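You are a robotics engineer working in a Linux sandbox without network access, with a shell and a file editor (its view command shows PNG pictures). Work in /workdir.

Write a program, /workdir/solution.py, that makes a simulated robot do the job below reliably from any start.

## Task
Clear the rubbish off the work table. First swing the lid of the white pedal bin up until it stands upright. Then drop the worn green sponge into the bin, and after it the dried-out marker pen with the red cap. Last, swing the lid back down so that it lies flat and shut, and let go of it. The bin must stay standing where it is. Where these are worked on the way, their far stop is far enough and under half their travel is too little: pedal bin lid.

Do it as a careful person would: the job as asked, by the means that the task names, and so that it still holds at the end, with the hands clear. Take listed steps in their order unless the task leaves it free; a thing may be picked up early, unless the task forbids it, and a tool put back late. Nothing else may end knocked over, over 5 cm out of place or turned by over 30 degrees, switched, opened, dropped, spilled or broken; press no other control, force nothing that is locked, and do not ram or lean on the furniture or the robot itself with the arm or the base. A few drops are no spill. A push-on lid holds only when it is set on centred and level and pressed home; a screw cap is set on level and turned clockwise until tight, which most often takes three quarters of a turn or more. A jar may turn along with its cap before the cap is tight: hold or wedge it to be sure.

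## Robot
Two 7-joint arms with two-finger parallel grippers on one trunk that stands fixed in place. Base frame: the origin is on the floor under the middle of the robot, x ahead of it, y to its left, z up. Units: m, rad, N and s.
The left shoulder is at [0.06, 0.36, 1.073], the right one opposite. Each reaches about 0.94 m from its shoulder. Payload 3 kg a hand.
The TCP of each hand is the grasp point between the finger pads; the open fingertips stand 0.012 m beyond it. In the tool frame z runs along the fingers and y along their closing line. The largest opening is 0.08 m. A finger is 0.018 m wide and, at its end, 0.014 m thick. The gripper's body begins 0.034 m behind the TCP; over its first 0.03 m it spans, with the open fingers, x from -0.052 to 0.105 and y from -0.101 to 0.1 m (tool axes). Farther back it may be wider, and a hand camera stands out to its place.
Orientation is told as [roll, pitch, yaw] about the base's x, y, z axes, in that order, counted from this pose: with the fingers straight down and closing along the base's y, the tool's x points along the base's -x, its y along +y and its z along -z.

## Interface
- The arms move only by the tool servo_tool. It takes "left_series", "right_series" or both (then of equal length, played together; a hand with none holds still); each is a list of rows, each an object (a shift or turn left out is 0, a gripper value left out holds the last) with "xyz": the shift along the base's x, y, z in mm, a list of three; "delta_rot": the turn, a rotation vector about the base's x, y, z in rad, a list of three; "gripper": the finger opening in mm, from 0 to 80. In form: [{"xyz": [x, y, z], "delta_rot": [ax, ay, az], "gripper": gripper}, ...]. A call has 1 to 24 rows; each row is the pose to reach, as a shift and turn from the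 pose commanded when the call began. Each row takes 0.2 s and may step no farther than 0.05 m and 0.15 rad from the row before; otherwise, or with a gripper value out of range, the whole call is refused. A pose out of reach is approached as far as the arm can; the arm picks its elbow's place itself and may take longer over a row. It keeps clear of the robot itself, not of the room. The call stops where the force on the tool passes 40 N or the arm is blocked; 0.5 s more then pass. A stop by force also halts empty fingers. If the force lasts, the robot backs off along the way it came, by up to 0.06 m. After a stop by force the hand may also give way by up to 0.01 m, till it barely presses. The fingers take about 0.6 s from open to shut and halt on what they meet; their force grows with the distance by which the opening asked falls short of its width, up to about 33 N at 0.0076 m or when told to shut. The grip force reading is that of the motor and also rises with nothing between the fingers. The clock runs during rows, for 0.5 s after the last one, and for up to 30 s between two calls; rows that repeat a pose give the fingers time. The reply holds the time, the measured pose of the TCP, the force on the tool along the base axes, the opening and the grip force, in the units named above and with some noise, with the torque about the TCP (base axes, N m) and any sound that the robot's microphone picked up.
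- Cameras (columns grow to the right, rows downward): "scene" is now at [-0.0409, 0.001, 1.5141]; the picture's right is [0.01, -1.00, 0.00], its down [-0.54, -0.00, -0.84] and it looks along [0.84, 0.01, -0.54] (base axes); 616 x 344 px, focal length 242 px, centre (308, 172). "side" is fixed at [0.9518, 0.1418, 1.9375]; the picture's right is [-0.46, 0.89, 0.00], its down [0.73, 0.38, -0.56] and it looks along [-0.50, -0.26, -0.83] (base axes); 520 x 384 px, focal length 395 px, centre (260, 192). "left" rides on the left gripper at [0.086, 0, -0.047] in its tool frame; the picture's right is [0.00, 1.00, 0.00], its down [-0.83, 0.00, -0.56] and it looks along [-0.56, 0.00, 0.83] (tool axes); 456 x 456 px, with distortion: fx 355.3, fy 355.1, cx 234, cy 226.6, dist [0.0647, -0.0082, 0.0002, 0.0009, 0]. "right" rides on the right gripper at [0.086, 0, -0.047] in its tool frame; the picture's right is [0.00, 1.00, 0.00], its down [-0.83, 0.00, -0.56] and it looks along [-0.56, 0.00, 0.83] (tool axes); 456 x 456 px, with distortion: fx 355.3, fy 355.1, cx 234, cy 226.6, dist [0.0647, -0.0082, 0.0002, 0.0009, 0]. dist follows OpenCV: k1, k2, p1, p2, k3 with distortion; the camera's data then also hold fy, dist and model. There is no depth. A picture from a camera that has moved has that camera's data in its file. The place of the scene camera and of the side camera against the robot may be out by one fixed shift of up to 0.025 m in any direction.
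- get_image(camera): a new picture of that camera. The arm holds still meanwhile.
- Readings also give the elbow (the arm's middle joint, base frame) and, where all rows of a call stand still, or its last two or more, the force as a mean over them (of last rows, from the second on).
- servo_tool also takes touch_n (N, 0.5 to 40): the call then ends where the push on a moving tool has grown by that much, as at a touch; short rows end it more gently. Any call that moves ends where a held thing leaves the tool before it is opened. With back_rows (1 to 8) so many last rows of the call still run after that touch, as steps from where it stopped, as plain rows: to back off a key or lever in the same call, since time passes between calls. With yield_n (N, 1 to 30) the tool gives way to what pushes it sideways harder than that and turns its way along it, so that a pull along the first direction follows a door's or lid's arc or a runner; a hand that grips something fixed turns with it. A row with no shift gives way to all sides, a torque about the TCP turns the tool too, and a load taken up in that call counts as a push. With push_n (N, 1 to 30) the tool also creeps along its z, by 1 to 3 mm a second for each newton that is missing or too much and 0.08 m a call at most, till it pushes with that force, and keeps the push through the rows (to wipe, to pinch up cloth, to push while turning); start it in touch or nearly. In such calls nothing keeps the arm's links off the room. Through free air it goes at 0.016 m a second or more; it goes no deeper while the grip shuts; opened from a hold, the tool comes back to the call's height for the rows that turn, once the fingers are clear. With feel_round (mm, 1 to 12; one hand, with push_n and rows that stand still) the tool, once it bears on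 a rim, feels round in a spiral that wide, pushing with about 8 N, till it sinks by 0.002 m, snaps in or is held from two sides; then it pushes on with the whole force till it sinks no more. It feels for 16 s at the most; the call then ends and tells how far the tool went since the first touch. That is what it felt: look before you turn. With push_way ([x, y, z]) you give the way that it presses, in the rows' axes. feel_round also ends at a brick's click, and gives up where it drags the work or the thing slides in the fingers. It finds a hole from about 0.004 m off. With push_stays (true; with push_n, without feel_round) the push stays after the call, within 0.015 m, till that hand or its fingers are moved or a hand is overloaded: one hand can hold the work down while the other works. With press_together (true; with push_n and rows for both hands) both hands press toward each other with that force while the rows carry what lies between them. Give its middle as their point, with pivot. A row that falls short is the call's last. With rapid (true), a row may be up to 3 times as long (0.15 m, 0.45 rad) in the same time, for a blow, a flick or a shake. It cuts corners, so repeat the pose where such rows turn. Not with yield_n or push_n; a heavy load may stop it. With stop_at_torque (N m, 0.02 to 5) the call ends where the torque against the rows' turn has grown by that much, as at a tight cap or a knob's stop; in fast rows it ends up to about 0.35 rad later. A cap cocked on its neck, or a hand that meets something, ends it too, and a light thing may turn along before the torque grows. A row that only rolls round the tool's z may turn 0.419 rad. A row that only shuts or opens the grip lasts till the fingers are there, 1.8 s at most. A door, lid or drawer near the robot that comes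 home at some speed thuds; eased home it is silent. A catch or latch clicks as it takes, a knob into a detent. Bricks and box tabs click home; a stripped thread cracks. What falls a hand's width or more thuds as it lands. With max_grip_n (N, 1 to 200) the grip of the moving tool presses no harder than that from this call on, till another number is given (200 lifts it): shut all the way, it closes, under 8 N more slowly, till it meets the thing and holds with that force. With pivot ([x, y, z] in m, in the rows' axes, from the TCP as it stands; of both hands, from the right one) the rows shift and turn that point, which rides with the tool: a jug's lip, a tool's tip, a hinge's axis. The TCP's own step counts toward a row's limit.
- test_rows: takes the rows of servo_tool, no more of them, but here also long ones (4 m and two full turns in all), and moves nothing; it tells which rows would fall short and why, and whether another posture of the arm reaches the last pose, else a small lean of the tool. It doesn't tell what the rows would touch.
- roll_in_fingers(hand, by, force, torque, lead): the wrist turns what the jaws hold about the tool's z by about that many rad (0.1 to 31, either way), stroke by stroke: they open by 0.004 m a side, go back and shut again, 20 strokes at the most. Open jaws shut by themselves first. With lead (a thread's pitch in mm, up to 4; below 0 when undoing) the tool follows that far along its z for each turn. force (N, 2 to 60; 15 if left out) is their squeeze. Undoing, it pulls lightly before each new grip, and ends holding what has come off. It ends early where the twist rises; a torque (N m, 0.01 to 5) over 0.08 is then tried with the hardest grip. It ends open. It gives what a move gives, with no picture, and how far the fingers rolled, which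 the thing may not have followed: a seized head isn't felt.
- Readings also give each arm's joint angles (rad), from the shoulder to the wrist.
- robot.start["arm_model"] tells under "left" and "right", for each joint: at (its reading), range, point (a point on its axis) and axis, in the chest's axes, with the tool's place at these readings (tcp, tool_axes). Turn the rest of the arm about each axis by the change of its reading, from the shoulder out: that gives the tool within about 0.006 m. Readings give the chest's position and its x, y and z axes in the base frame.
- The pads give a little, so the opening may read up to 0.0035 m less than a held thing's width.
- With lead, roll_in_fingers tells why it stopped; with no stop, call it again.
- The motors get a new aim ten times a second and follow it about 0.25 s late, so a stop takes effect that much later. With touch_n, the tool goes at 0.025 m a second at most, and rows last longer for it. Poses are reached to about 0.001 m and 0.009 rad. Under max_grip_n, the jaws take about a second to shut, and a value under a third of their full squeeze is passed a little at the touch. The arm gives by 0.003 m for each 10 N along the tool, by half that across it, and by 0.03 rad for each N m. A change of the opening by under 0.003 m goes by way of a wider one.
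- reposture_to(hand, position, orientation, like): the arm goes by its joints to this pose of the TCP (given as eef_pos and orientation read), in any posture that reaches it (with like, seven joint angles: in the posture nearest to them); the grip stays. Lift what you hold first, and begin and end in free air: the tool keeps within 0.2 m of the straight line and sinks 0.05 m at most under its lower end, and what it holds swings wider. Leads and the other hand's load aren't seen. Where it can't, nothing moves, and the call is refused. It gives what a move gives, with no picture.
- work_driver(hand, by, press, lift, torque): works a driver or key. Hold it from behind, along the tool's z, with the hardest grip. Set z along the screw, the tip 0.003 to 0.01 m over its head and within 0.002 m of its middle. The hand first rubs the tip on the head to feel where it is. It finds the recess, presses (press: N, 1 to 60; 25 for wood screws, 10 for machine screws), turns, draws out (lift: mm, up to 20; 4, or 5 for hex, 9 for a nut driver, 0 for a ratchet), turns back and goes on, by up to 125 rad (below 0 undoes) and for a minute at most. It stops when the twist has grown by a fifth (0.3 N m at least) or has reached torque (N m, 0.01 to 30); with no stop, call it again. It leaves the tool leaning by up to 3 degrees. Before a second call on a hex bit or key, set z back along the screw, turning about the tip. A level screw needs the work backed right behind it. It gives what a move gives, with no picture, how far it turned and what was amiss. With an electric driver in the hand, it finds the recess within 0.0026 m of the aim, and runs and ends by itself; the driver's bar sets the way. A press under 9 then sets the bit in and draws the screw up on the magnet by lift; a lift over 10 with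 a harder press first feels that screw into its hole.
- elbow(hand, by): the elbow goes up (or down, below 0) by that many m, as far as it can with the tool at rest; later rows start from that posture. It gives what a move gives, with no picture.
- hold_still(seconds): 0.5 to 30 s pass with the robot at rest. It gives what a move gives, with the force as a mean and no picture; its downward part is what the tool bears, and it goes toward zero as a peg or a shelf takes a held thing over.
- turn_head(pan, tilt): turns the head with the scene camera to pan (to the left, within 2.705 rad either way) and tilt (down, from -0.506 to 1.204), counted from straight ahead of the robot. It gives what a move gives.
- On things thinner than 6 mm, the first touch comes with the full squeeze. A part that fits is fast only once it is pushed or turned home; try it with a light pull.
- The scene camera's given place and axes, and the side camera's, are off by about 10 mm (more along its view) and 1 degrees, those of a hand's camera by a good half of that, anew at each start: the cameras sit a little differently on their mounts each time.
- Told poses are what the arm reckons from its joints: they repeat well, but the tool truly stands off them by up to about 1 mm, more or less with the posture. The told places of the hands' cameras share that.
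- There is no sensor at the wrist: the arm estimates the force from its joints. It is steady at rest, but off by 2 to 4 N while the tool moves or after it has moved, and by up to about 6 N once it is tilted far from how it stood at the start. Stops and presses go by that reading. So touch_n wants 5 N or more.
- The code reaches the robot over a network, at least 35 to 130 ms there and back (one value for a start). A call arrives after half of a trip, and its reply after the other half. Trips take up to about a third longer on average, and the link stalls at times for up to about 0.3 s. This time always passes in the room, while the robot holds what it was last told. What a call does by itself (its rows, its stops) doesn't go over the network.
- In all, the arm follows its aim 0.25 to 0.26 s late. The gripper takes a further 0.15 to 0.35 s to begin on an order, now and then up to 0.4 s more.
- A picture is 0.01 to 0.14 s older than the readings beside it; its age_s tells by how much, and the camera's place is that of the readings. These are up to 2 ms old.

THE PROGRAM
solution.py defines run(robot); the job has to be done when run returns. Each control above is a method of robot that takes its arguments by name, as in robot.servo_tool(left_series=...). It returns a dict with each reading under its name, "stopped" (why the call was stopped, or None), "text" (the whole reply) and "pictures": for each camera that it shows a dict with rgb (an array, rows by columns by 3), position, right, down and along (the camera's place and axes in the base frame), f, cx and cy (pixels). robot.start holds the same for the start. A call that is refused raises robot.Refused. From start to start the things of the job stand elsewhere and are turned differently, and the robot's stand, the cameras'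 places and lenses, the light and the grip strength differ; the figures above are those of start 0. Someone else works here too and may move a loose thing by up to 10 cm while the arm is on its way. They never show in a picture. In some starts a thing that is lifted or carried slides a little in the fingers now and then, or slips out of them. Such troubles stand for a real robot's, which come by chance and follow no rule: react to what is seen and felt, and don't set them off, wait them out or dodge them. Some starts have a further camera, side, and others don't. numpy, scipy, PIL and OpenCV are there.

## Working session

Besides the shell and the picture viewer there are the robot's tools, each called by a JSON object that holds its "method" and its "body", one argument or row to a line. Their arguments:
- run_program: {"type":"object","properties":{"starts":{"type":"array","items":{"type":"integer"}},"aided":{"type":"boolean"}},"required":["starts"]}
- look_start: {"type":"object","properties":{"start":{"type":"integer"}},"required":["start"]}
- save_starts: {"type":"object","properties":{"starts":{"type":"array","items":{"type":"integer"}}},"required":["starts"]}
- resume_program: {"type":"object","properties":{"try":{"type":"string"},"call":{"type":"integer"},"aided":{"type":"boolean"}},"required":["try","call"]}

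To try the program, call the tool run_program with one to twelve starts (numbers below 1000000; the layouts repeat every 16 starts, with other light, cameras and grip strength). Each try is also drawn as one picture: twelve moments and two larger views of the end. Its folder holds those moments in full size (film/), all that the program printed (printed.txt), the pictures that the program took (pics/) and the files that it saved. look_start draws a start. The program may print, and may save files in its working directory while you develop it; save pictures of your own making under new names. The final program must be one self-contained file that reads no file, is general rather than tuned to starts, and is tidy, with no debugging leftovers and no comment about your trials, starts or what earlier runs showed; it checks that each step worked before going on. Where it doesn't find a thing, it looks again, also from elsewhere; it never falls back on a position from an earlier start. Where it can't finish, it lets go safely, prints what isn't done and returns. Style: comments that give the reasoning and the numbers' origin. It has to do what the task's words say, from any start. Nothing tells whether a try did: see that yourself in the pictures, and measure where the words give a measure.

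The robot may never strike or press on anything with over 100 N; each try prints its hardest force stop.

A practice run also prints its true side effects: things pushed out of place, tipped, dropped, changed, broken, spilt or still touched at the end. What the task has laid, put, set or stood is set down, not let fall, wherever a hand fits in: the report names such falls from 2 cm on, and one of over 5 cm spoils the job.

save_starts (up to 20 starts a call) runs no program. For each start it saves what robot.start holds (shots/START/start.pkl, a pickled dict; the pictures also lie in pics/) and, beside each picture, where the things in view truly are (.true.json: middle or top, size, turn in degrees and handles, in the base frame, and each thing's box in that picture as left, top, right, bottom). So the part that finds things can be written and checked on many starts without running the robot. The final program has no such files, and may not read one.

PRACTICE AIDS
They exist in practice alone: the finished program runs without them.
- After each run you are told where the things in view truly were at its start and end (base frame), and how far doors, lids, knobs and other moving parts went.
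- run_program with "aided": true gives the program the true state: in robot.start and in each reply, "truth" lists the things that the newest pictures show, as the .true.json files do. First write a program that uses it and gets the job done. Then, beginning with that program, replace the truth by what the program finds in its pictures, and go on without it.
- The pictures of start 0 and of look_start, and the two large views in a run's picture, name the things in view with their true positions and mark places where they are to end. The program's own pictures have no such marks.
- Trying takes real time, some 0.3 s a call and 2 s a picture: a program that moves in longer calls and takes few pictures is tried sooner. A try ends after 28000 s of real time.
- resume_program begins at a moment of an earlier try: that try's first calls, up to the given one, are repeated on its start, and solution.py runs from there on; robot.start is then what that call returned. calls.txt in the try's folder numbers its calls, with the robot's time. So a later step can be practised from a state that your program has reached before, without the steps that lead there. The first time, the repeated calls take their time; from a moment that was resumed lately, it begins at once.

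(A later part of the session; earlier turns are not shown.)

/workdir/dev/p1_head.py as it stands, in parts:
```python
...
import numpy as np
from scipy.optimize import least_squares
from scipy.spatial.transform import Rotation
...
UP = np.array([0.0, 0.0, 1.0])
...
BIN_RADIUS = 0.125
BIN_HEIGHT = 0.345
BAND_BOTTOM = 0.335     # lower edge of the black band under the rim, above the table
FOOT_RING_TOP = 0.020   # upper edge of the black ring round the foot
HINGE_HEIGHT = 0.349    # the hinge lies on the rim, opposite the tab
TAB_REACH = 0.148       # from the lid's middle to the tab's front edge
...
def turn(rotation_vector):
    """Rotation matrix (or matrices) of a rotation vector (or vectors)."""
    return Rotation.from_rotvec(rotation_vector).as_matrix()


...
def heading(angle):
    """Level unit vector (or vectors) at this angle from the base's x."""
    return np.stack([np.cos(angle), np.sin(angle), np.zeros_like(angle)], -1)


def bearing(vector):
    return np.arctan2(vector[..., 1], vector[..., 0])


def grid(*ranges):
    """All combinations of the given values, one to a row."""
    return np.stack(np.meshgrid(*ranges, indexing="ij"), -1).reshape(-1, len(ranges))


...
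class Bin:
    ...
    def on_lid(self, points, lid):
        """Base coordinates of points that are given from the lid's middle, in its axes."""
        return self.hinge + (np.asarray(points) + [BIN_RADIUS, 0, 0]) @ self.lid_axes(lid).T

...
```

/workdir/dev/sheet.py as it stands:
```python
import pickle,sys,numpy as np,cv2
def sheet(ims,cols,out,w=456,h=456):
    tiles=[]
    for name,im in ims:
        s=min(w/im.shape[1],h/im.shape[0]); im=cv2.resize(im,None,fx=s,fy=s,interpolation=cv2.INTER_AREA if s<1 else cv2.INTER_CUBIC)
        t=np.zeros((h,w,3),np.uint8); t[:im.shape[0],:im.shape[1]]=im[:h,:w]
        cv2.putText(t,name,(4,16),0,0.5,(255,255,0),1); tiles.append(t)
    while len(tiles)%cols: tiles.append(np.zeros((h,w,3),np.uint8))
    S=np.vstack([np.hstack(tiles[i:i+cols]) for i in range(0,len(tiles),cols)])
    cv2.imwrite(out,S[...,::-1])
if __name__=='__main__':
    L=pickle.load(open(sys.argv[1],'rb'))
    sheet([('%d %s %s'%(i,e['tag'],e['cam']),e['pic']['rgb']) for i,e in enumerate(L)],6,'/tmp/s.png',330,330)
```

```bash
cd /workdir; cat > dev/p2_vision.py <<'E'


# ---------------------------------------------------------------------------- seeing the bin

class View:
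    """A picture with its camera's data.

    The mount is the camera's shift and turn against its told place, in its own axes. All
    views of one camera share it, so they all gain when it is measured.
    """

    def __init__(self, camera, picture, mount):
        self.camera, self.mount = camera, mount
        self.rgb = np.asarray(picture["rgb"], np.float32)
        self.grey = self.rgb.mean(2)
        self.position = np.array(picture["position"])
        self.axes = np.column_stack([picture[name] for name in ("right", "down", "along")])
        self.focal = np.array([picture["f"], picture.get("fy", picture["f"])])
        self.centre = np.array([picture["cx"], picture["cy"]])
        self.dist = picture.get("dist", [0] * 5)

    def project(self, points):
        """Pixels of points. What is behind or far beside the camera lands off the picture."""
        local = ((points - self.position) @ self.axes - self.mount[:3]) @ turn(self.mount[3:])
        x, y = (np.clip(local[..., i] / np.maximum(local[..., 2], 1e-6), -1.5, 1.5) for i in (0, 1))
        k1, k2, p1, p2, k3 = self.dist
        r2 = x * x + y * y
        gain = 1 + r2 * (k1 + r2 * (k2 + r2 * k3)) + 2 * (p1 * y + p2 * x)
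        return np.stack([x * gain + p2 * r2, y * gain + p1 * r2], -1) * self.focal + self.centre

    def sample(self, image, points, outside=np.nan):
        """Values of an image, which lies over the picture, where it shows these points."""
        pixels = self.project(points)
        return map_coordinates(np.asarray(image, np.float32), [pixels[..., 1], pixels[..., 0]],
                               order=1, cval=outside)

    def paleness(self):
        """1 for white or grey, falling to 0 for dark or strongly coloured."""
        rgb = cv2.GaussianBlur(self.rgb, (0, 0), 1)
        saturation = 1 - rgb.min(2) / (rgb.max(2) + 1)
        return ramp(saturation, 0.6, 0.35) * ramp(rgb.mean(2), 30, 60)


def near_side(view, feet, count):
    """Offsets from the bin's foot, round the part of its wall that faces the camera."""
    to_camera = view.position - feet
    tangent = np.arccos(np.minimum(BIN_RADIUS / np.hypot(*to_camera.T[:2]), 1))
    angles = bearing(to_camera)[:, None] + np.outer(tangent, np.linspace(-0.85, 0.85, count))
    return BIN_RADIUS * heading(angles)


def spot_bin(view, middle, spread, step):
    """Where, on a grid round middle, the view best shows a pale wall between two black rings.

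    Gives the foot and a score, which is about 0.7 for a bin in full view.
    """
    # A ring may lie half a step off the grid, so the dark is spread by that much.
    slack = 0.5 * step * view.focal[0] / np.linalg.norm(middle + BIN_HEIGHT * UP - view.position)
    dark = cv2.erode(view.grey, np.ones((2 * int(slack + 0.5) + 1,) * 2))
    pale = view.paleness()
    feet = middle + grid(*(np.arange(-half, half + 1e-6, step) for half in spread))
    scores = []
    for some in np.array_split(feet, len(feet) // 5000 + 1):
        wall = some[:, None] + near_side(view, some, 9)

        def at(image, height, outside=np.nan):
            return view.sample(image, wall + height * UP, outside)

        def contrast(ring, beside):
            return np.nan_to_num(np.clip(1 - at(dark, ring) / (at(dark, beside) + 10), 0, 1))

        rings = (contrast(BAND_BOTTOM + 0.005, BAND_BOTTOM - 0.03)
                 + contrast(FOOT_RING_TOP - 0.008, FOOT_RING_TOP + 0.05)) / 2
        white = np.min([at(pale, height, 0) for height in (0.08, 0.18, 0.28)], axis=0)
        scores.extend(np.mean(rings * white, 1))
    return feet[np.argmax(scores)], max(scores)
E
sed -i 's/^import itertools\n//; s/^from scipy.optimize import least_squares/from scipy.ndimage import map_coordinates\nfrom scipy.optimize import least_squares/' dev/p1_head.py; sed -i '/^import itertools/d' dev/p1_head.py
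python3 - <<'E'
s=open('/workdir/dev/p1_head.py').read()
s=s.replace('''def grid(*ranges):''','''def ramp(value, none, full):
    """0 up to one limit, 1 from the other on, and straight in between."""
    return np.clip((value - none) / (full - none), 0, 1)


def grid(*ranges):''')
open('/workdir/dev/p1_head.py','w').write(s)
E
cat > dev/v0.py <<'E'
import pickle,json,glob,time,sys
exec(''.join(open(f'/workdir/dev/{f}.py').read() for f in ('p1_head','p2_vision','p3_arm','p4_poses')))
np.set_printoptions(precision=3,suppress=True,linewidth=200)
sys.path.insert(0,'/workdir/dev')
from sheet import sheet
def things(s):
    T={}
    for f in glob.glob(f'shots/{s}/pics/*.true.json'):
        for t in json.load(open(f))['things']: T[t['name']]=t
    return T
def tbin(T):
    l=T['pedal bin lid']; return Bin(np.array([*T['pedal bin']['centre'][:2],.7]),float(bearing(np.array(l['axis']))+np.pi/2))
def tsponge(T):
    c=np.array(T['sponge']['corners']); e=max([c[1]-c[0],c[2]-c[1]],key=lambda v:np.hypot(*v[:2])); return np.array(T['sponge']['centre']),float(bearing(e))
def tmarker(T): return np.array(T['marker pen']['centre']),np.radians(T['marker pen']['yaw'])
RUNS=['004_start0','004_start2','004_start8','004_start15','005_start0']
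def log(r): return pickle.load(open(f'runs/{r}/log.pkl','rb'))
E
cat > dev/v1.py <<'E'
from v0 import *
for s in range(16):
    st=pickle.load(open(f'shots/{s}/start.pkl','rb')); b=tbin(things(s))
    v=View('scene',st['pictures']['scene'],np.zeros(6)); t=time.time()
    f,sc=spot_bin(v,np.array([.65,0,.72]),(.3,.5,.15),.015); f2,sc2=spot_bin(v,f,(.04,.04,.04),.005)
    print(s,f-b.foot,'%.2f'%sc,f2-b.foot,'%.2f'%sc2,'t%.1f'%(time.time()-t),'%.0f'%np.degrees(b.facing),st['pictures']['scene'].keys() if s==0 else '')
for r in RUNS[:4]:
    for e in log(r):
        if e['tag'] in('survey','tab0','lid0','lid1'):
            b=tbin(e['truth']); v=View(e['cam'],e['pic'],np.zeros(6)); f,sc=spot_bin(v,b.foot,(.05,.05,.05),.005); print(r,e['tag'],e['cam'],f-b.foot,'%.2f'%sc)
E
python3 dev/v1.py
```

```text
0 [ 0.035  0.    -0.055] 0.75 [ 0.015 -0.005 -0.03 ] 0.74 t0.4 180 dict_keys(['position', 'right', 'down', 'along', 'f', 'cx', 'cy', 'age_s', 'rgb'])
1 [-0.01 -0.02 -0.01] 0.57 [-0.005 -0.015 -0.02 ] 0.60 t0.4 180 
2 [ 0.065  0.02  -0.07 ] 0.72 [ 0.04   0.015 -0.045] 0.70 t0.3 180 
3 [ 0.065  0.    -0.085] 0.79 [ 0.035  0.005 -0.045] 0.77 t0.4 180 
4 [ 0.366 -0.039 -0.085] 0.63 [ 0.326 -0.034 -0.05 ] 0.57 t0.4 182 
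5 [ 0.05  -0.015 -0.055] 0.80 [ 0.03  -0.015 -0.035] 0.78 t0.4 180 
6 [ 0.     0.015 -0.04 ] 0.58 [ 0.     0.01  -0.035] 0.59 t0.3 180 
7 [ 0.05  -0.01  -0.055] 0.76 [ 0.045 -0.01  -0.045] 0.76 t0.3 180 
8 [ 0.028 -0.032 -0.055] 0.79 [ 0.008 -0.032 -0.025] 0.77 t0.4 96 
9 [-0.01  -0.005 -0.025] 0.62 [-0.02  -0.005 -0.01 ] 0.57 t0.4 180 
10 [ 0.03  -0.005 -0.055] 0.63 [ 0.01   0.005 -0.03 ] 0.65 t0.4 180 
11 [ 0.035  0.01  -0.055] 0.67 [ 0.015  0.005 -0.03 ] 0.62 t0.4 180 
12 [ 0.045  0.01  -0.04 ] 0.88 [ 0.03  0.01 -0.03] 0.87 t0.4 180 
13 [ 0.025  0.005 -0.025] 0.60 [ 0.025  0.    -0.025] 0.61 t0.4 180 
14 [ 0.055  0.015 -0.085] 0.78 [ 0.025  0.01  -0.045] 0.73 t0.4 180 
15 [ 0.049 -0.012 -0.04 ] 0.70 [ 0.034 -0.007 -0.03 ] 0.76 t0.4 265 
004_start0 lid0 scene [ 0.025 -0.005 -0.04 ] 0.73
004_start0 survey left [-0.01  -0.005 -0.015] 0.70
004_start0 survey left [ 0.005 -0.01  -0.02 ] 0.63
004_start0 survey left [ 0.01 -0.   -0.02] 0.58
004_start0 survey right [ 0.     0.005 -0.01 ] 0.70
004_start0 survey right [ 0.005  0.01  -0.02 ] 0.58
004_start0 survey right [ 0.005 -0.    -0.015] 0.60
004_start0 tab0 left [ 0.05 -0.03  0.05] 0.24
004_start0 lid1 scene [ 0.015 -0.005 -0.025] 0.77
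004_start2 lid0 scene [ 0.045  0.015 -0.05 ] 0.69
004_start2 survey left [ 0.005 -0.015 -0.02 ] 0.74
004_start2 survey left [ 0.01  -0.005 -0.015] 0.66
004_start2 survey left [ 0.01  0.01 -0.02] 0.71
004_start2 survey right [ 0.005  0.01  -0.02 ] 0.78
004_start2 survey right [ 0.01   0.005 -0.025] 0.69
004_start2 survey right [ 0.01  -0.01  -0.035] 0.63
004_start2 tab0 right [0.05 0.05 0.05] 0.07
004_start2 lid1 scene [ 0.04   0.015 -0.04 ] 0.73
004_start2 tab0 left [ 0.05  -0.045  0.04 ] 0.19
004_start2 lid0 scene [ 0.04   0.015 -0.04 ] 0.73
004_start8 lid0 scene [ 0.015 -0.035 -0.03 ] 0.79
004_start8 survey left [ 0.   -0.02 -0.02] 0.75
004_start8 survey left [ 0.02  -0.015 -0.02 ] 0.78
004_start8 survey left [ 0.02  0.01 -0.02] 0.76
004_start8 survey right [ 0.005  0.01  -0.02 ] 0.65
004_start8 survey right [ 0.01   0.005 -0.02 ] 0.73
004_start8 survey right [ 0.01  -0.005 -0.02 ] 0.72
004_start8 tab0 left [-0.04 -0.05  0.05] 0.08
004_start15 lid0 scene [ 0.03  -0.005 -0.025] 0.76
004_start15 survey left [-0.005 -0.01  -0.03 ] 0.66
004_start15 survey left [ 0.    -0.005 -0.015] 0.64
004_start15 survey left [ 0.005 -0.    -0.015] 0.68
004_start15 survey right [ 0.005  0.01  -0.02 ] 0.69
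004_start15 survey right [ 0.01   0.005 -0.015] 0.77
004_start15 survey right [ 0.01  -0.005 -0.02 ] 0.70
004_start15 tab0 right [0.045 0.05  0.05 ] 0.13
004_start15 lid1 scene [ 0.035 -0.005 -0.03 ] 0.77
004_start15 tab0 right [0.05 0.05 0.05] 0.12
004_start15 lid0 scene [ 0.035 -0.005 -0.03 ] 0.75
```

```bash
cd /workdir; cat > dev/v2.py <<'E'
from v0 import *
ims=[]
for r in ('004_start2','004_start8'):
    for e in log(r):
        if e['tag'] in('survey','tab0','lid0') and len(ims)<16:
            b=tbin(e['truth']); v=View(e['cam'],e['pic'],np.zeros(6))
            w=b.foot+near_side(v,b.foot[None],200)[0]
            z=np.r_[np.arange(.39,.29,-.0007),np.arange(.07,-.03,-.0007)]
            P=w[None]+z[:,None,None]*UP
            im=np.stack([v.sample(v.rgb[...,c],P,0) for c in range(3)],-1).astype(np.uint8)
            for zz in (.345,.335,.02,.01,0): im[np.argmin(abs(z-zz)),::8]=(255,0,0)
            ims.append((e['tag']+e['cam'],im))
sheet(ims,8,'/tmp/s.png',230,330)
E
python3 dev/v2.py
```

```text
(no output)
```

View /tmp/s.png

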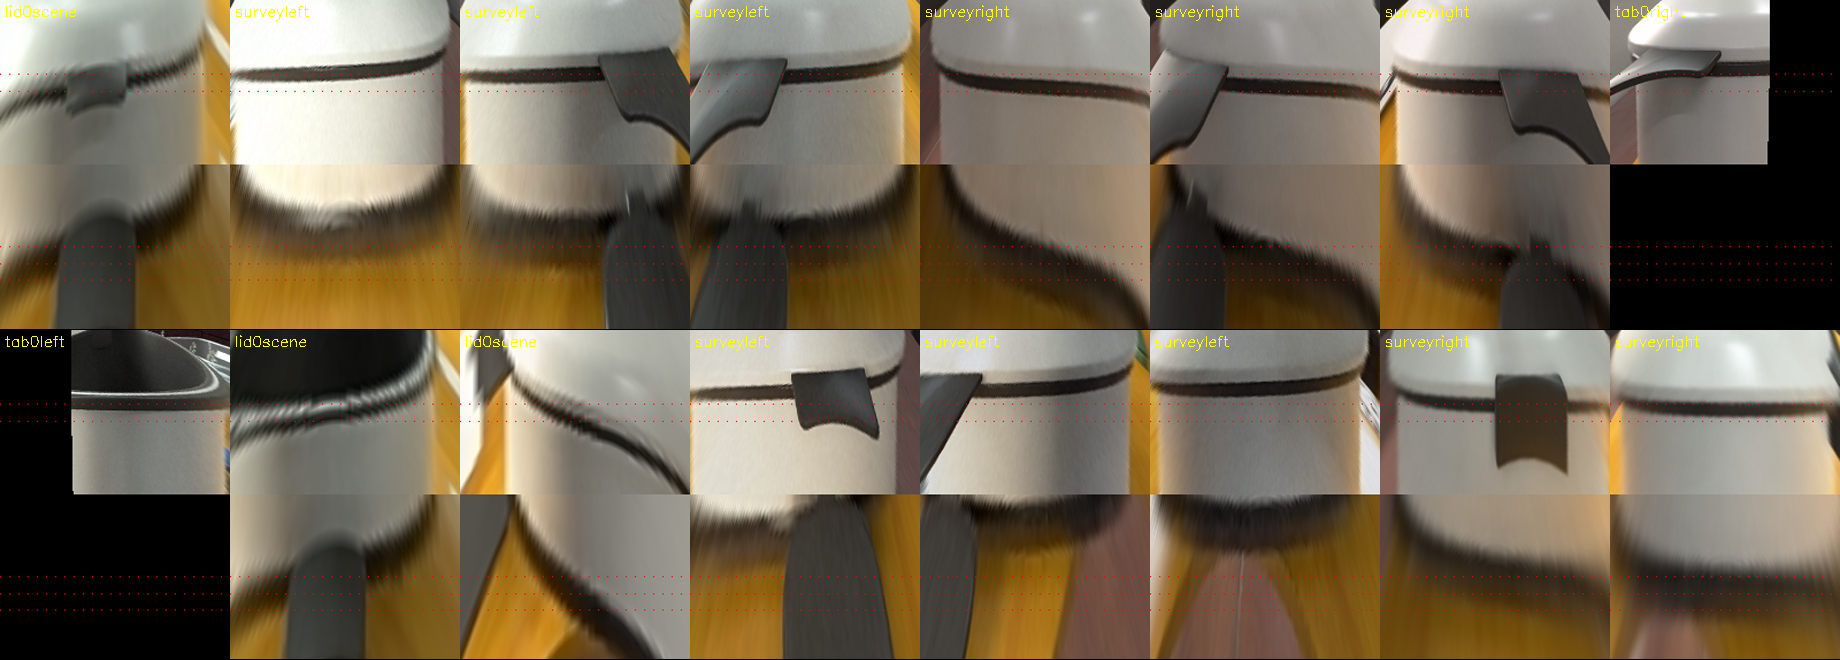

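```bash
cd /workdir; cat >> dev/p2_vision.py <<'E'


def ring_edges(view, foot):
    """Where the picture shows the black rings to border on the wall, near where foot puts them.

    Gives each point's offset from the foot, its pixel, and the direction across the edge.
    """
    found = []
    for radius, height, to_wall in ((BAND_RADIUS, BAND_BOTTOM, -UP),
                                    (FOOT_RADIUS, FOOT_RING_TOP, UP)):
        offsets = radius * near_side(view, foot[None], 40)[0] + height * UP
        pixels = view.project(foot + offsets)
        across = np.gradient(pixels, axis=0) @ [[0, 1], [-1, 0]]
        across /= np.linalg.norm(across, axis=1, keepdims=True) + 1e-9
        across *= np.sign(np.sum((view.project(foot + offsets + 0.001 * to_wall) - pixels) * across,
                                 axis=1, keepdims=True))
        # Search 12 mm to either side, in quarter pixels.
        reach = 3 + 0.012 * view.focal[0] / np.linalg.norm(foot + offsets[20] - view.position)
        steps = np.arange(-reach - 4, reach + 4, 0.25)
        lines = pixels[:, None] + steps[:, None] * across[:, None]
        profile = map_coordinates(view.grey, [lines[..., 1], lines[..., 0]], order=1, cval=np.nan)
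        rise = gaussian_filter1d(profile, 4, axis=1, order=1)
        # The edge is where the picture brightens fastest and then stays bright for 4 px. That
        # passes over the thin white rim of the open bin.
        stays = minimum_filter1d(profile, 12, axis=1)[:, 26:][:, :len(steps) - 32]
        before = profile[:, 8:len(steps) - 24]
        contrast = (stays - before) / (stays + 10)
        strength = np.nan_to_num(rise[:, 16:-16] * (contrast > 0.25))
        best = np.argmax(strength, axis=1)
        good = (strength.max(1) > 1) & np.isfinite(profile).all(1)
        found.append((offsets[good], lines[np.arange(40), best + 16][good], across[good]))
    return tuple(np.vstack(part) for part in zip(*found))
E
python3 - <<'E'
s=open('/workdir/dev/p2_vision.py').read()
s=s.replace('return BIN_RADIUS * heading(angles)','return heading(angles)').replace('"""Offsets from the bin\'s foot, round the part of its wall that faces the camera."""','"""Directions from the bin\'s axis to the part of its wall that faces the camera."""')
s=s.replace('''        wall = some[:, None] + near_side(view, some, 9)

        def at(image, height, outside=np.nan):
            return view.sample(image, wall + height * UP, outside)
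''','''        outward = near_side(view, some, 9)

        def at(image, height, outside=np.nan):
            radius = np.interp(height, [FOOT_RING_TOP, BAND_BOTTOM], [FOOT_RADIUS, BAND_RADIUS])
            return view.sample(image, some[:, None] + radius * outward + height * UP, outside)
''')
open('/workdir/dev/p2_vision.py','w').write(s)
s=open('/workdir/dev/p1_head.py').read()
s=s.replace('from scipy.ndimage import map_coordinates','from scipy.ndimage import gaussian_filter1d, map_coordinates, minimum_filter1d')
s=s.replace('FOOT_RING_TOP = 0.020 ','BAND_RADIUS = 0.124\nFOOT_RADIUS = 0.119\nFOOT_RING_TOP = 0.020 ')
open('/workdir/dev/p1_head.py','w').write(s)
E
cat > dev/v3.py <<'E'
from v0 import *
obs=[]; M={}; ims=[]
for r in RUNS[:4]:
    for e in log(r):
        if e['tag'] in('survey','tab0') and abs(e['truth']['pedal bin']['tilt'])<.5:
            b=tbin(e['truth']); m=M.setdefault((r,e['cam']),np.zeros(6)); v=View(e['cam'],e['pic'],m)
            f,sc=spot_bin(v,b.foot,(.04,.04,.04),.005) if e['tag']=='survey' else (b.foot+.003*UP,0)
            o,p,n=ring_edges(v,f); obs.append((v,b,o,p,n)); print(r,e['tag'],f-b.foot,'%.2f'%sc,len(o))
            im=cv2.resize(e['pic']['rgb'],None,fx=1,fy=1).copy()
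            for q in p: cv2.circle(im,tuple(np.round(q).astype(int)),1,(255,0,0),-1)
            ims.append((r+e['tag'],im))
sheet(ims[6:18],4,'/tmp/s.png')
keys=list(M)
def res(x,s,raw=False):
    for i,k in enumerate(keys): M[k][:]=x[4+6*i:10+6*i]
    out=[]
    for v,b,o,p,n in obs:
        band=o[:,2]>.2; d=heading(bearing(o))
        P=b.foot+np.where(band,x[0],x[2])[:,None]*d+np.where(band,x[1],x[3])[:,None]*UP
        out.append(np.sum((v.project(P)-p)*n,1))
    if raw: return out
    return np.r_[np.arctan(np.concatenate(out)/s)*s/4,(x[4:].reshape(-1,6)/[.005,.005,.005,.01,.01,.01]).ravel()]
x=np.r_[.124,.335,.119,.02,np.zeros(6*len(keys))]
for s in (20,5,1.5): R=least_squares(res,x,args=(s,),x_scale=.01); x=R.x
print(x[:4]*1000,np.sqrt(np.diag(np.linalg.inv(R.jac.T@R.jac)))[:4]*1000)
for i,k in enumerate(keys): print(k,x[4+6*i:7+6*i]*1000,np.degrees(x[7+6*i:10+6*i]))
print([ '%.2f/%.2f'%(np.median(abs(o)),np.mean(abs(o)<1.5)) for o in res(x,1,True)])
E
python3 dev/v3.py
```

```text
004_start0 survey [-0.005 -0.    -0.01 ] 0.69 80
004_start0 survey [ 0.    -0.005 -0.01 ] 0.61 71
004_start0 survey [ 0.005 -0.005 -0.005] 0.59 77
004_start0 survey [-0.005 -0.005  0.005] 0.67 78
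004_start0 survey [-0.005  0.005 -0.005] 0.57 80
004_start0 survey [-0.005  0.005  0.   ] 0.58 78
004_start0 tab0 [0.    0.    0.003] 0.00 27
004_start2 survey [ 0.    -0.005 -0.005] 0.73 80
004_start2 survey [ 0.005 -0.    -0.01 ] 0.66 77
004_start2 survey [ 0.005  0.005 -0.01 ] 0.72 76
004_start2 survey [ 0.005 -0.    -0.01 ] 0.75 80
004_start2 survey [ 0.005 -0.005  0.   ] 0.67 69
004_start2 survey [ 0.    -0.005 -0.01 ] 0.65 78
004_start2 tab0 [0.    0.    0.003] 0.00 27
004_start2 tab0 [0.    0.    0.003] 0.00 27
004_start8 survey [ 0.005 -0.01  -0.005] 0.74 80
004_start8 survey [ 0.01  -0.005  0.   ] 0.79 73
004_start8 survey [0.01  0.005 0.   ] 0.80 80
004_start8 survey [ 0.005  0.005 -0.015] 0.66 80
004_start8 survey [ 0.005 -0.    -0.01 ] 0.69 80
004_start8 survey [ 0.    -0.    -0.005] 0.70 79
004_start8 tab0 [0.    0.    0.003] 0.00 27
004_start15 survey [-0.005  0.01   0.   ] 0.62 78
004_start15 survey [-0.005 -0.    -0.005] 0.63 79
004_start15 survey [-0.005 -0.005  0.   ] 0.64 80
004_start15 survey [ 0.    -0.    -0.005] 0.66 80
004_start15 survey [ 0.005 -0.    -0.01 ] 0.75 80
004_start15 survey [ 0. -0.  0.] 0.72 80
004_start15 tab0 [0.    0.    0.003] 0.00 27
004_start15 tab0 [0.    0.    0.003] 0.00 27
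[123.421 337.087 122.259  23.9  ] [0.706 0.922 1.044 4.109]
('004_start0', 'left') [ 3.636  3.192 -1.702] [ 0.037  0.249 -0.193]
('004_start0', 'right') [-2.517  0.726  1.784] [-0.353 -0.188  0.077]
('004_start2', 'left') [-2.577 -0.789 -2.459] [0.076 0.128 0.076]
('004_start2', 'right') [ 3.068  3.149 -3.585] [-0.094  0.272  0.519]
('004_start8', 'left') [-2.707 -3.824 -0.48 ] [0.609 0.    0.093]
('004_start8', 'right') [ 0.537  0.074 -1.345] [-0.191  0.09   0.03 ]
('004_start15', 'left') [4.834 4.278 0.271] [-0.306 -0.084 -0.422]
('004_start15', 'right') [ 0.238 -0.779 -0.581] [-0.221  0.074 -0.299]
['1.07/0.95', '0.14/0.96', '0.76/0.75', '1.33/0.77', '0.25/0.82', '1.14/0.77', '5.95/0.37', '0.51/1.00', '0.37/0.86', '0.44/0.84', '0.28/1.00', '0.22/0.94', '0.68/0.78', '2.97/0.22', '21.88/0.22', '1.28/0.56', '0.17/0.96', '0.35/0.97', '2.09/0.36', '0.25/0.96', '0.28/0.96', '0.27/0.81', '0.36/0.83', '0.39/0.89', '0.17/1.00', '0.36/0.78', '0.12/0.97', '0.27/0.95', '0.22/0.67', '0.41/0.63']
```

View /tmp/s.png

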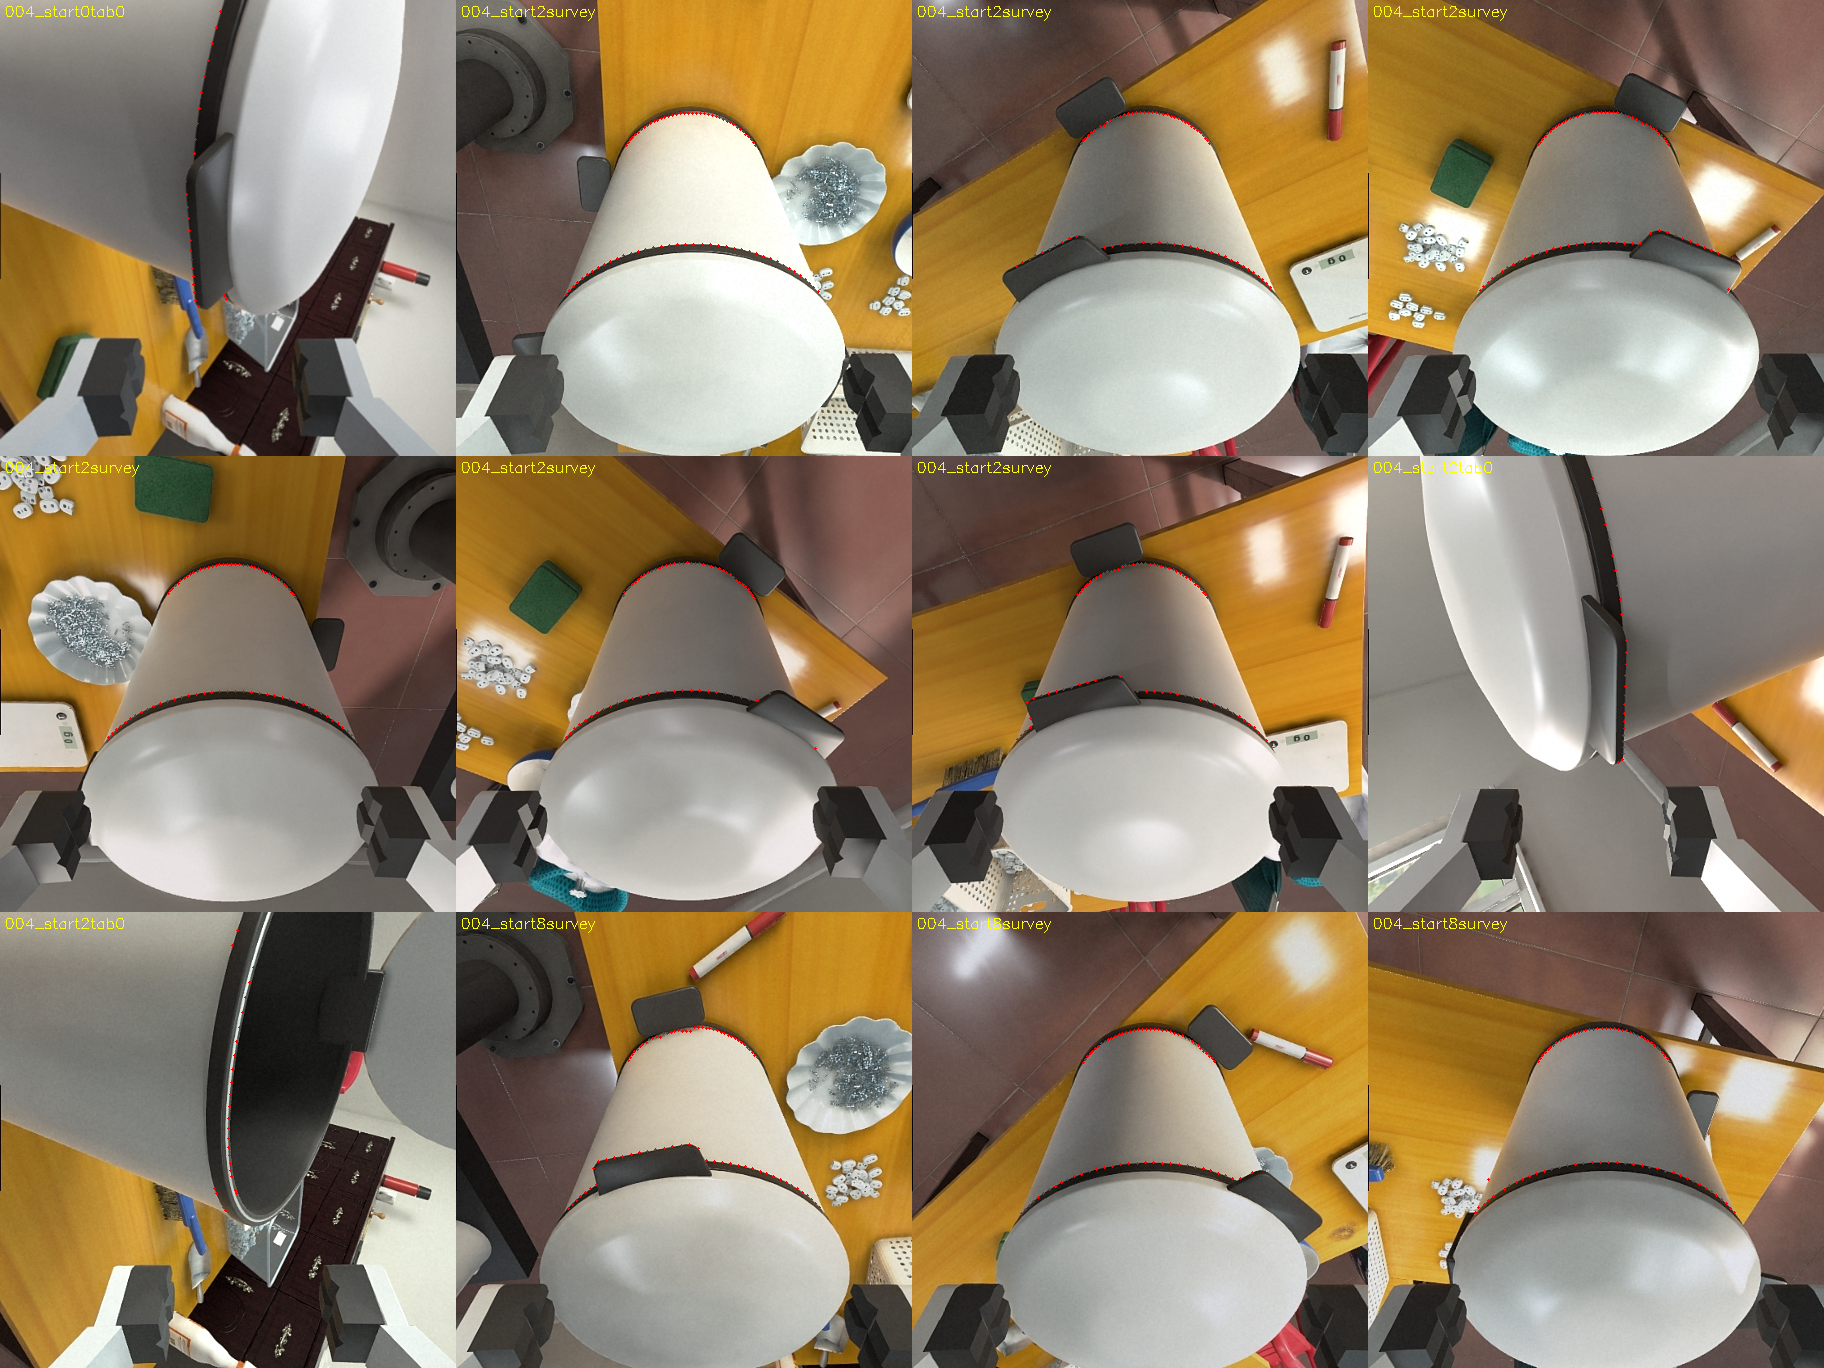

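```bash
cd /workdir; python3 - <<'E'
s=open('/workdir/dev/p2_vision.py').read()
s=s[:s.index('def ring_edges')]
s+='''def tab_contrast(view, bin_):
    """How much darker the shut lid's tab looks than the wall on both sides of it."""
    if np.cos(bearing(view.position - bin_.foot) - bin_.facing) < 0.3:
        return 0.0  # from there the tab is not seen against the wall
    left, tab, right = (
        view.sample(view.grey, bin_.on_lid(grid((0.134, 0.142), sideways, (0.004,)), 0)).mean()
        for sideways in ((0.046, 0.054), np.linspace(-0.03, 0.03, 9), (-0.046, -0.054)))
    return np.nan_to_num(max(1 - tab / (min(left, right) + 1), 0))


def wall_edge(view, points):
    """Where, near a row of points, the picture shows black to border on the bin's wall.

    Gives for each point the pixel, the direction across the edge, and whether there is one.
    """
    pixels = view.project(points)
    across = np.gradient(pixels, axis=0) @ [[0, 1], [-1, 0]]
    across /= np.linalg.norm(across, axis=1, keepdims=True) + 1e-9
    to_wall = view.project(points + 0.01 * (points.mean(0) * 0 + to) ) - pixels
'''
s=s[:s.index('def wall_edge')]
s+='''def edge_near(view, points, to_wall):
    """Where, near a row of points, the picture shows something black to border on the wall.

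    Gives for each point the pixel, the direction across the edge, and whether there is one.
    """
    pixels = view.project(points)
    across = np.gradient(pixels, axis=0) @ [[0, 1], [-1, 0]]
    across *= np.sum((view.project(points + 0.001 * to_wall) - pixels) * across, 1)[:, None]
    across /= np.linalg.norm(across, axis=1, keepdims=True) + 1e-12
    # Search 10 mm and 3 px to either side, in quarter pixels.
    reach = 4 * int(3 + 0.010 * view.focal[0] / np.linalg.norm(points.mean(0) - view.position))
    steps = np.arange(-reach - 8, reach + 9 + reach // 2) / 4
    lines = pixels[:, None] + steps[:, None] * across[:, None]
    profile = map_coordinates(view.grey, [lines[..., 1], lines[..., 0]], order=1, cval=np.nan)
    # The edge is where the picture brightens fastest and then stays bright for half that
    # reach, which passes over the thin white rim of the open bin.
    rise = gaussian_filter1d(profile, 3, axis=1, order=1)[:, 8:2 * reach + 9]
    before = profile[:, :2 * reach + 1]
    after = sliding_window_view(profile[:, 16:], reach // 2 - 7, axis=1).min(2)
    rise = np.nan_to_num(rise * (before < 0.7 * after))
    return lines[np.arange(len(points)), rise.argmax(1) + 8], across, rise.max(1) > 1


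def bin_edges(view, bin_, lid):
    """The bin's sharp edges in a view: points in the bin's own axes, pixels and directions."""
    own_axes = turn(bin_.facing * UP)
    camera = (view.position - bin_.foot) @ own_axes
    outward = near_side(view, bin_.foot[None], 40)[0] @ own_axes

    def clear_of(points, height, half_width):   # of the tab or the pedal, as seen from above
        crossing = points + (camera - points) * ((height - points[:, 2]) / (camera - points)[:, 2])[:, None]
        return (np.abs(crossing[:, 1]) > half_width) | (crossing[:, 0] < 0)

    band = BAND_RADIUS * outward + BAND_BOTTOM * UP
    ring = FOOT_RADIUS * outward + FOOT_RING_TOP * UP
    rows = [(band, -UP, clear_of(band, HINGE_HEIGHT, 0.05) | (lid > 0)),
            (ring, UP, clear_of(ring, 0.039, 0.055))]
    if lid == 0 and np.cos(bearing(camera)) > 0.6:
        rows.append((grid([TAB_REACH], np.linspace(-0.025, 0.025, 15), [HINGE_HEIGHT]), -UP, True))
    found = []
    for points, to_wall, in_sight in rows:
        pixels, across, seen = edge_near(view, bin_.foot + points @ own_axes.T, to_wall)
        found.append([part[seen & in_sight] for part in (points, pixels, across)])
    return [np.vstack(part) for part in zip(*found)]
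'''
open('/workdir/dev/p2_vision.py','w').write(s)
s=open('/workdir/dev/p1_head.py').read()
s=s.replace('from scipy.ndimage import gaussian_filter1d, map_coordinates, minimum_filter1d','from numpy.lib.stride_tricks import sliding_window_view\nfrom scipy.ndimage import gaussian_filter1d, map_coordinates')
s=s.replace('BAND_RADIUS = 0.124\nFOOT_RADIUS = 0.119\nFOOT_RING_TOP = 0.020 ','BAND_RADIUS = 0.1235\nFOOT_RADIUS = 0.122\nFOOT_RING_TOP = 0.024 ').replace('BAND_BOTTOM = 0.335','BAND_BOTTOM = 0.337')
open('/workdir/dev/p1_head.py','w').write(s)
E
cat > dev/v3.py <<'E'
from v0 import *
obs=[]; M={}; ims=[]
for r in RUNS[:4]:
    FS=0; A=np.radians(np.arange(0,360,2.))
    for e in log(r):
        if e['tag'] in('survey','tab0') and abs(e['truth']['pedal bin']['tilt'])<.5:
            b=tbin(e['truth']); m=M.setdefault((r,e['cam']),np.zeros(6)); v=View(e['cam'],e['pic'],m)
            lid=np.radians(e['truth']['pedal bin lid']['now']); lid=0 if lid<.01 else lid
            f,sc=spot_bin(v,b.foot,(.04,.04,.04),.005) if e['tag']=='survey' else (b.foot+.0*UP,0)
            if e['tag']=='survey': FS=FS+np.array([tab_contrast(v,Bin(f,a)) for a in A])
            o,p,n=bin_edges(v,Bin(f,b.facing),lid); obs.append((v,b,o,p,n)); print(r,e['tag'],f-b.foot,'%.2f'%sc,len(o))
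            im=cv2.resize(e['pic']['rgb'],None,fx=1,fy=1).copy()
            for q in p: cv2.circle(im,tuple(np.round(q).astype(int)),1,(255,0,0),-1)
            ims.append((r+e['tag'],im))
    i=FS.argmax(); print('facing',np.degrees(A[i]),np.degrees(b.facing),FS[i],FS[np.cos(A-A[i])<.94].max())
sheet(ims[6:18],4,'/tmp/s.png',350,350)
keys=list(M); N=6; nv=len(obs)
def res(x,s,raw=False):
    for i,k in enumerate(keys): M[k][:]=x[N+6*i:N+6+6*i]
    out=[]; J=x[N+6*len(keys):].reshape(-1,3)
    for (v,b,o,p,n),j in zip(obs,J):
        tab=o[:,2]>.348; band=(o[:,2]>.2)&~tab; d=heading(bearing(o))
        P=np.where(band,x[0],x[2])[:,None]*d+np.where(band,x[1],x[3])[:,None]*UP
        P[tab]=o[tab]*[0,1,0]+[x[4],0,x[5]]
        out.append(np.sum((v.project(b.foot+j+P@turn(b.facing*UP).T)-p)*n,1))
    if raw: return out
    return np.r_[np.arctan(np.concatenate(out)/s)*s/1.5,(x[N:N+6*len(keys)].reshape(-1,6)/[.003,.003,.003,.006,.006,.006]).ravel(),J.ravel()/.0006]
x=np.r_[.124,.337,.122,.024,.148,.349,np.zeros(6*len(keys)+3*nv)]
for s in (10,1.5): R=least_squares(res,x,args=(s,),x_scale=.01,max_nfev=25); x=R.x
print(x[:N]*1000,np.sqrt(np.diag(np.linalg.inv(R.jac.T@R.jac)))[:N]*1000)
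for i,k in enumerate(keys): print(k,x[N+6*i:N+3+6*i]*1000,np.degrees(x[N+3+6*i:N+6+6*i]))
print([ '%.2f/%.2f'%(np.median(abs(o)),np.mean(abs(o)<1.5)) for o in res(x,1,True)]); print(x[N+6*len(keys):].reshape(-1,3).std(0))
E
time python3 dev/v3.py | tail -42
```

```text
Traceback (most recent call last):
  File "/workdir/dev/v3.py", line 11, in <module>
    o,p,n=bin_edges(v,Bin(f,b.facing),lid); obs.append((v,b,o,p,n)); print(r,e['tag'],f-b.foot,'%.2f'%sc,len(o))
          ~~~~~~~~~^^^^^^^^^^^^^^^^^^^^^^^
  File "<string>", line 253, in bin_edges
  File "<string>", line 231, in edge_near
ValueError: operands could not be broadcast together with shapes (40,121) (40,129) 

real	0m0.851s
user	0m0.650s
sys	0m0.183s
```

View /tmp/s.png

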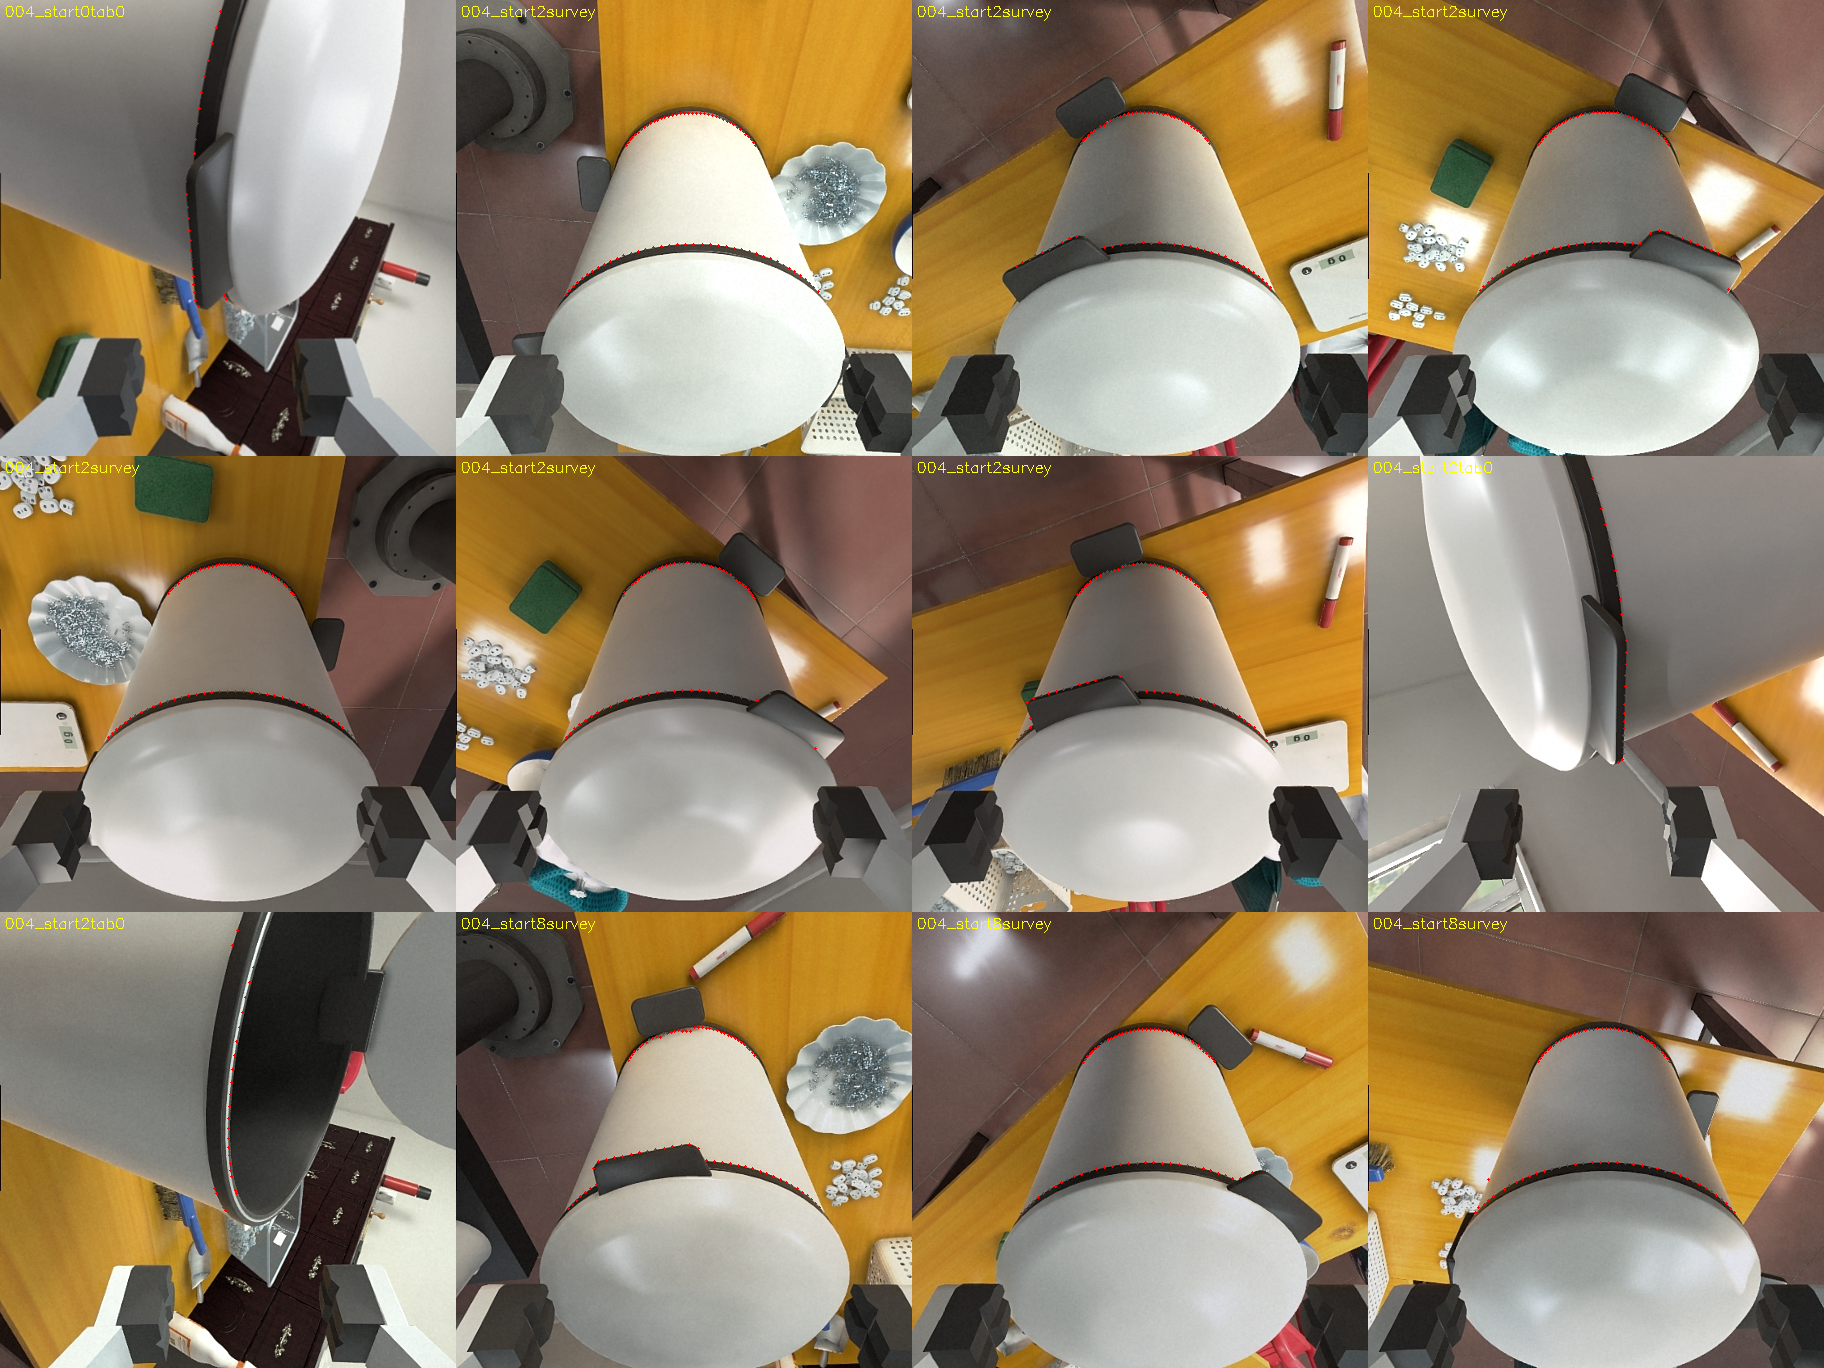

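```bash
cd /workdir; sed -i 's|reach // 2 - 7, axis=1|reach // 2 + 1, axis=1|' dev/p2_vision.py; time python3 dev/v3.py | tail -46
```

```text
004_start0 survey [-0.005 -0.005 -0.02 ] 0.70 79
004_start0 survey [ 0.   -0.01 -0.02] 0.66 67
004_start0 survey [ 0.005 -0.005 -0.005] 0.59 57
004_start0 survey [ 0.    -0.    -0.005] 0.69 78
004_start0 survey [-0.005  0.005 -0.005] 0.60 60
004_start0 survey [ 0.     0.005 -0.01 ] 0.57 53
004_start0 tab0 [0. 0. 0.] 0.00 21
facing 184.0 180.0 1.2151621580123901 0.24348342418670654
004_start2 survey [ 0.005 -0.01  -0.015] 0.73 80
004_start2 survey [ 0.01  -0.005 -0.02 ] 0.69 60
004_start2 survey [ 0.005  0.005 -0.015] 0.70 56
004_start2 survey [ 0.005  0.005 -0.015] 0.78 79
004_start2 survey [ 0.01  -0.    -0.025] 0.71 65
004_start2 survey [ 0.005 -0.005 -0.02 ] 0.63 54
004_start2 tab0 [0. 0. 0.] 0.00 22
004_start2 tab0 [0. 0. 0.] 0.00 28
facing 182.0 180.0 1.7733585238456726 0.39193302392959595
004_start8 survey [ 0.005 -0.015 -0.015] 0.75 58
004_start8 survey [ 0.015 -0.01  -0.015] 0.78 69
004_start8 survey [ 0.015  0.005 -0.015] 0.78 80
004_start8 survey [ 0.005  0.01  -0.025] 0.67 79
004_start8 survey [ 0.005 -0.    -0.015] 0.72 80
004_start8 survey [ 0.005 -0.005 -0.015] 0.74 64
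004_start8 tab0 [0. 0. 0.] 0.00 23
facing 96.00000000000001 95.76788889791413 1.301047444343567 0.7374610900878906
004_start15 survey [-0.005 -0.    -0.02 ] 0.65 77
004_start15 survey [-0.005 -0.005 -0.015] 0.64 79
004_start15 survey [ 0.    -0.005 -0.015] 0.68 78
004_start15 survey [ 0.005  0.005 -0.015] 0.68 57
004_start15 survey [ 0.005 -0.    -0.01 ] 0.77 68
004_start15 survey [ 0.005 -0.005 -0.015] 0.71 80
004_start15 tab0 [0. 0. 0.] 0.00 22
004_start15 tab0 [0. 0. 0.] 0.00 22
facing 266.0 264.8572354421158 0.9832375049591064 0.9755878448486328
[123.168 336.811 122.459  24.154 144.163 350.251] [0.352 0.538 0.539 2.042 0.567 0.539]
('004_start0', 'left') [ 3.634  2.746 -1.868] [-0.034  0.284 -0.227]
('004_start0', 'right') [-1.905  1.566  3.552] [-0.171 -0.234  0.04 ]
('004_start2', 'left') [-3.068 -0.771 -3.205] [0.085 0.198 0.115]
('004_start2', 'right') [ 3.575  2.56  -5.875] [-0.223  0.248  0.66 ]
('004_start8', 'left') [-2.461 -3.957 -0.432] [ 0.565 -0.079  0.11 ]
('004_start8', 'right') [ 0.866 -0.885 -3.317] [-0.31   0.13   0.039]
('004_start15', 'left') [ 5.011  4.109 -0.367] [-0.326 -0.111 -0.449]
('004_start15', 'right') [ 0.315 -0.726 -0.651] [-0.22   0.041 -0.27 ]
['0.18/0.99', '0.12/1.00', '0.28/0.96', '0.22/0.99', '0.18/0.97', '0.30/1.00', '0.08/1.00', '0.14/0.99', '0.13/1.00', '0.12/1.00', '0.13/1.00', '0.16/0.97', '0.19/1.00', '0.20/1.00', '0.16/1.00', '0.25/1.00', '0.17/0.99', '0.20/0.97', '0.39/0.84', '0.18/0.96', '0.15/1.00', '0.52/1.00', '0.20/0.84', '0.16/0.90', '0.15/1.00', '0.13/1.00', '0.09/1.00', '0.12/0.95', '0.21/1.00', '0.15/1.00']
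[0. 0. 0.]
real	0m9.455s
user	0m11.167s
sys	0m0.257s
```

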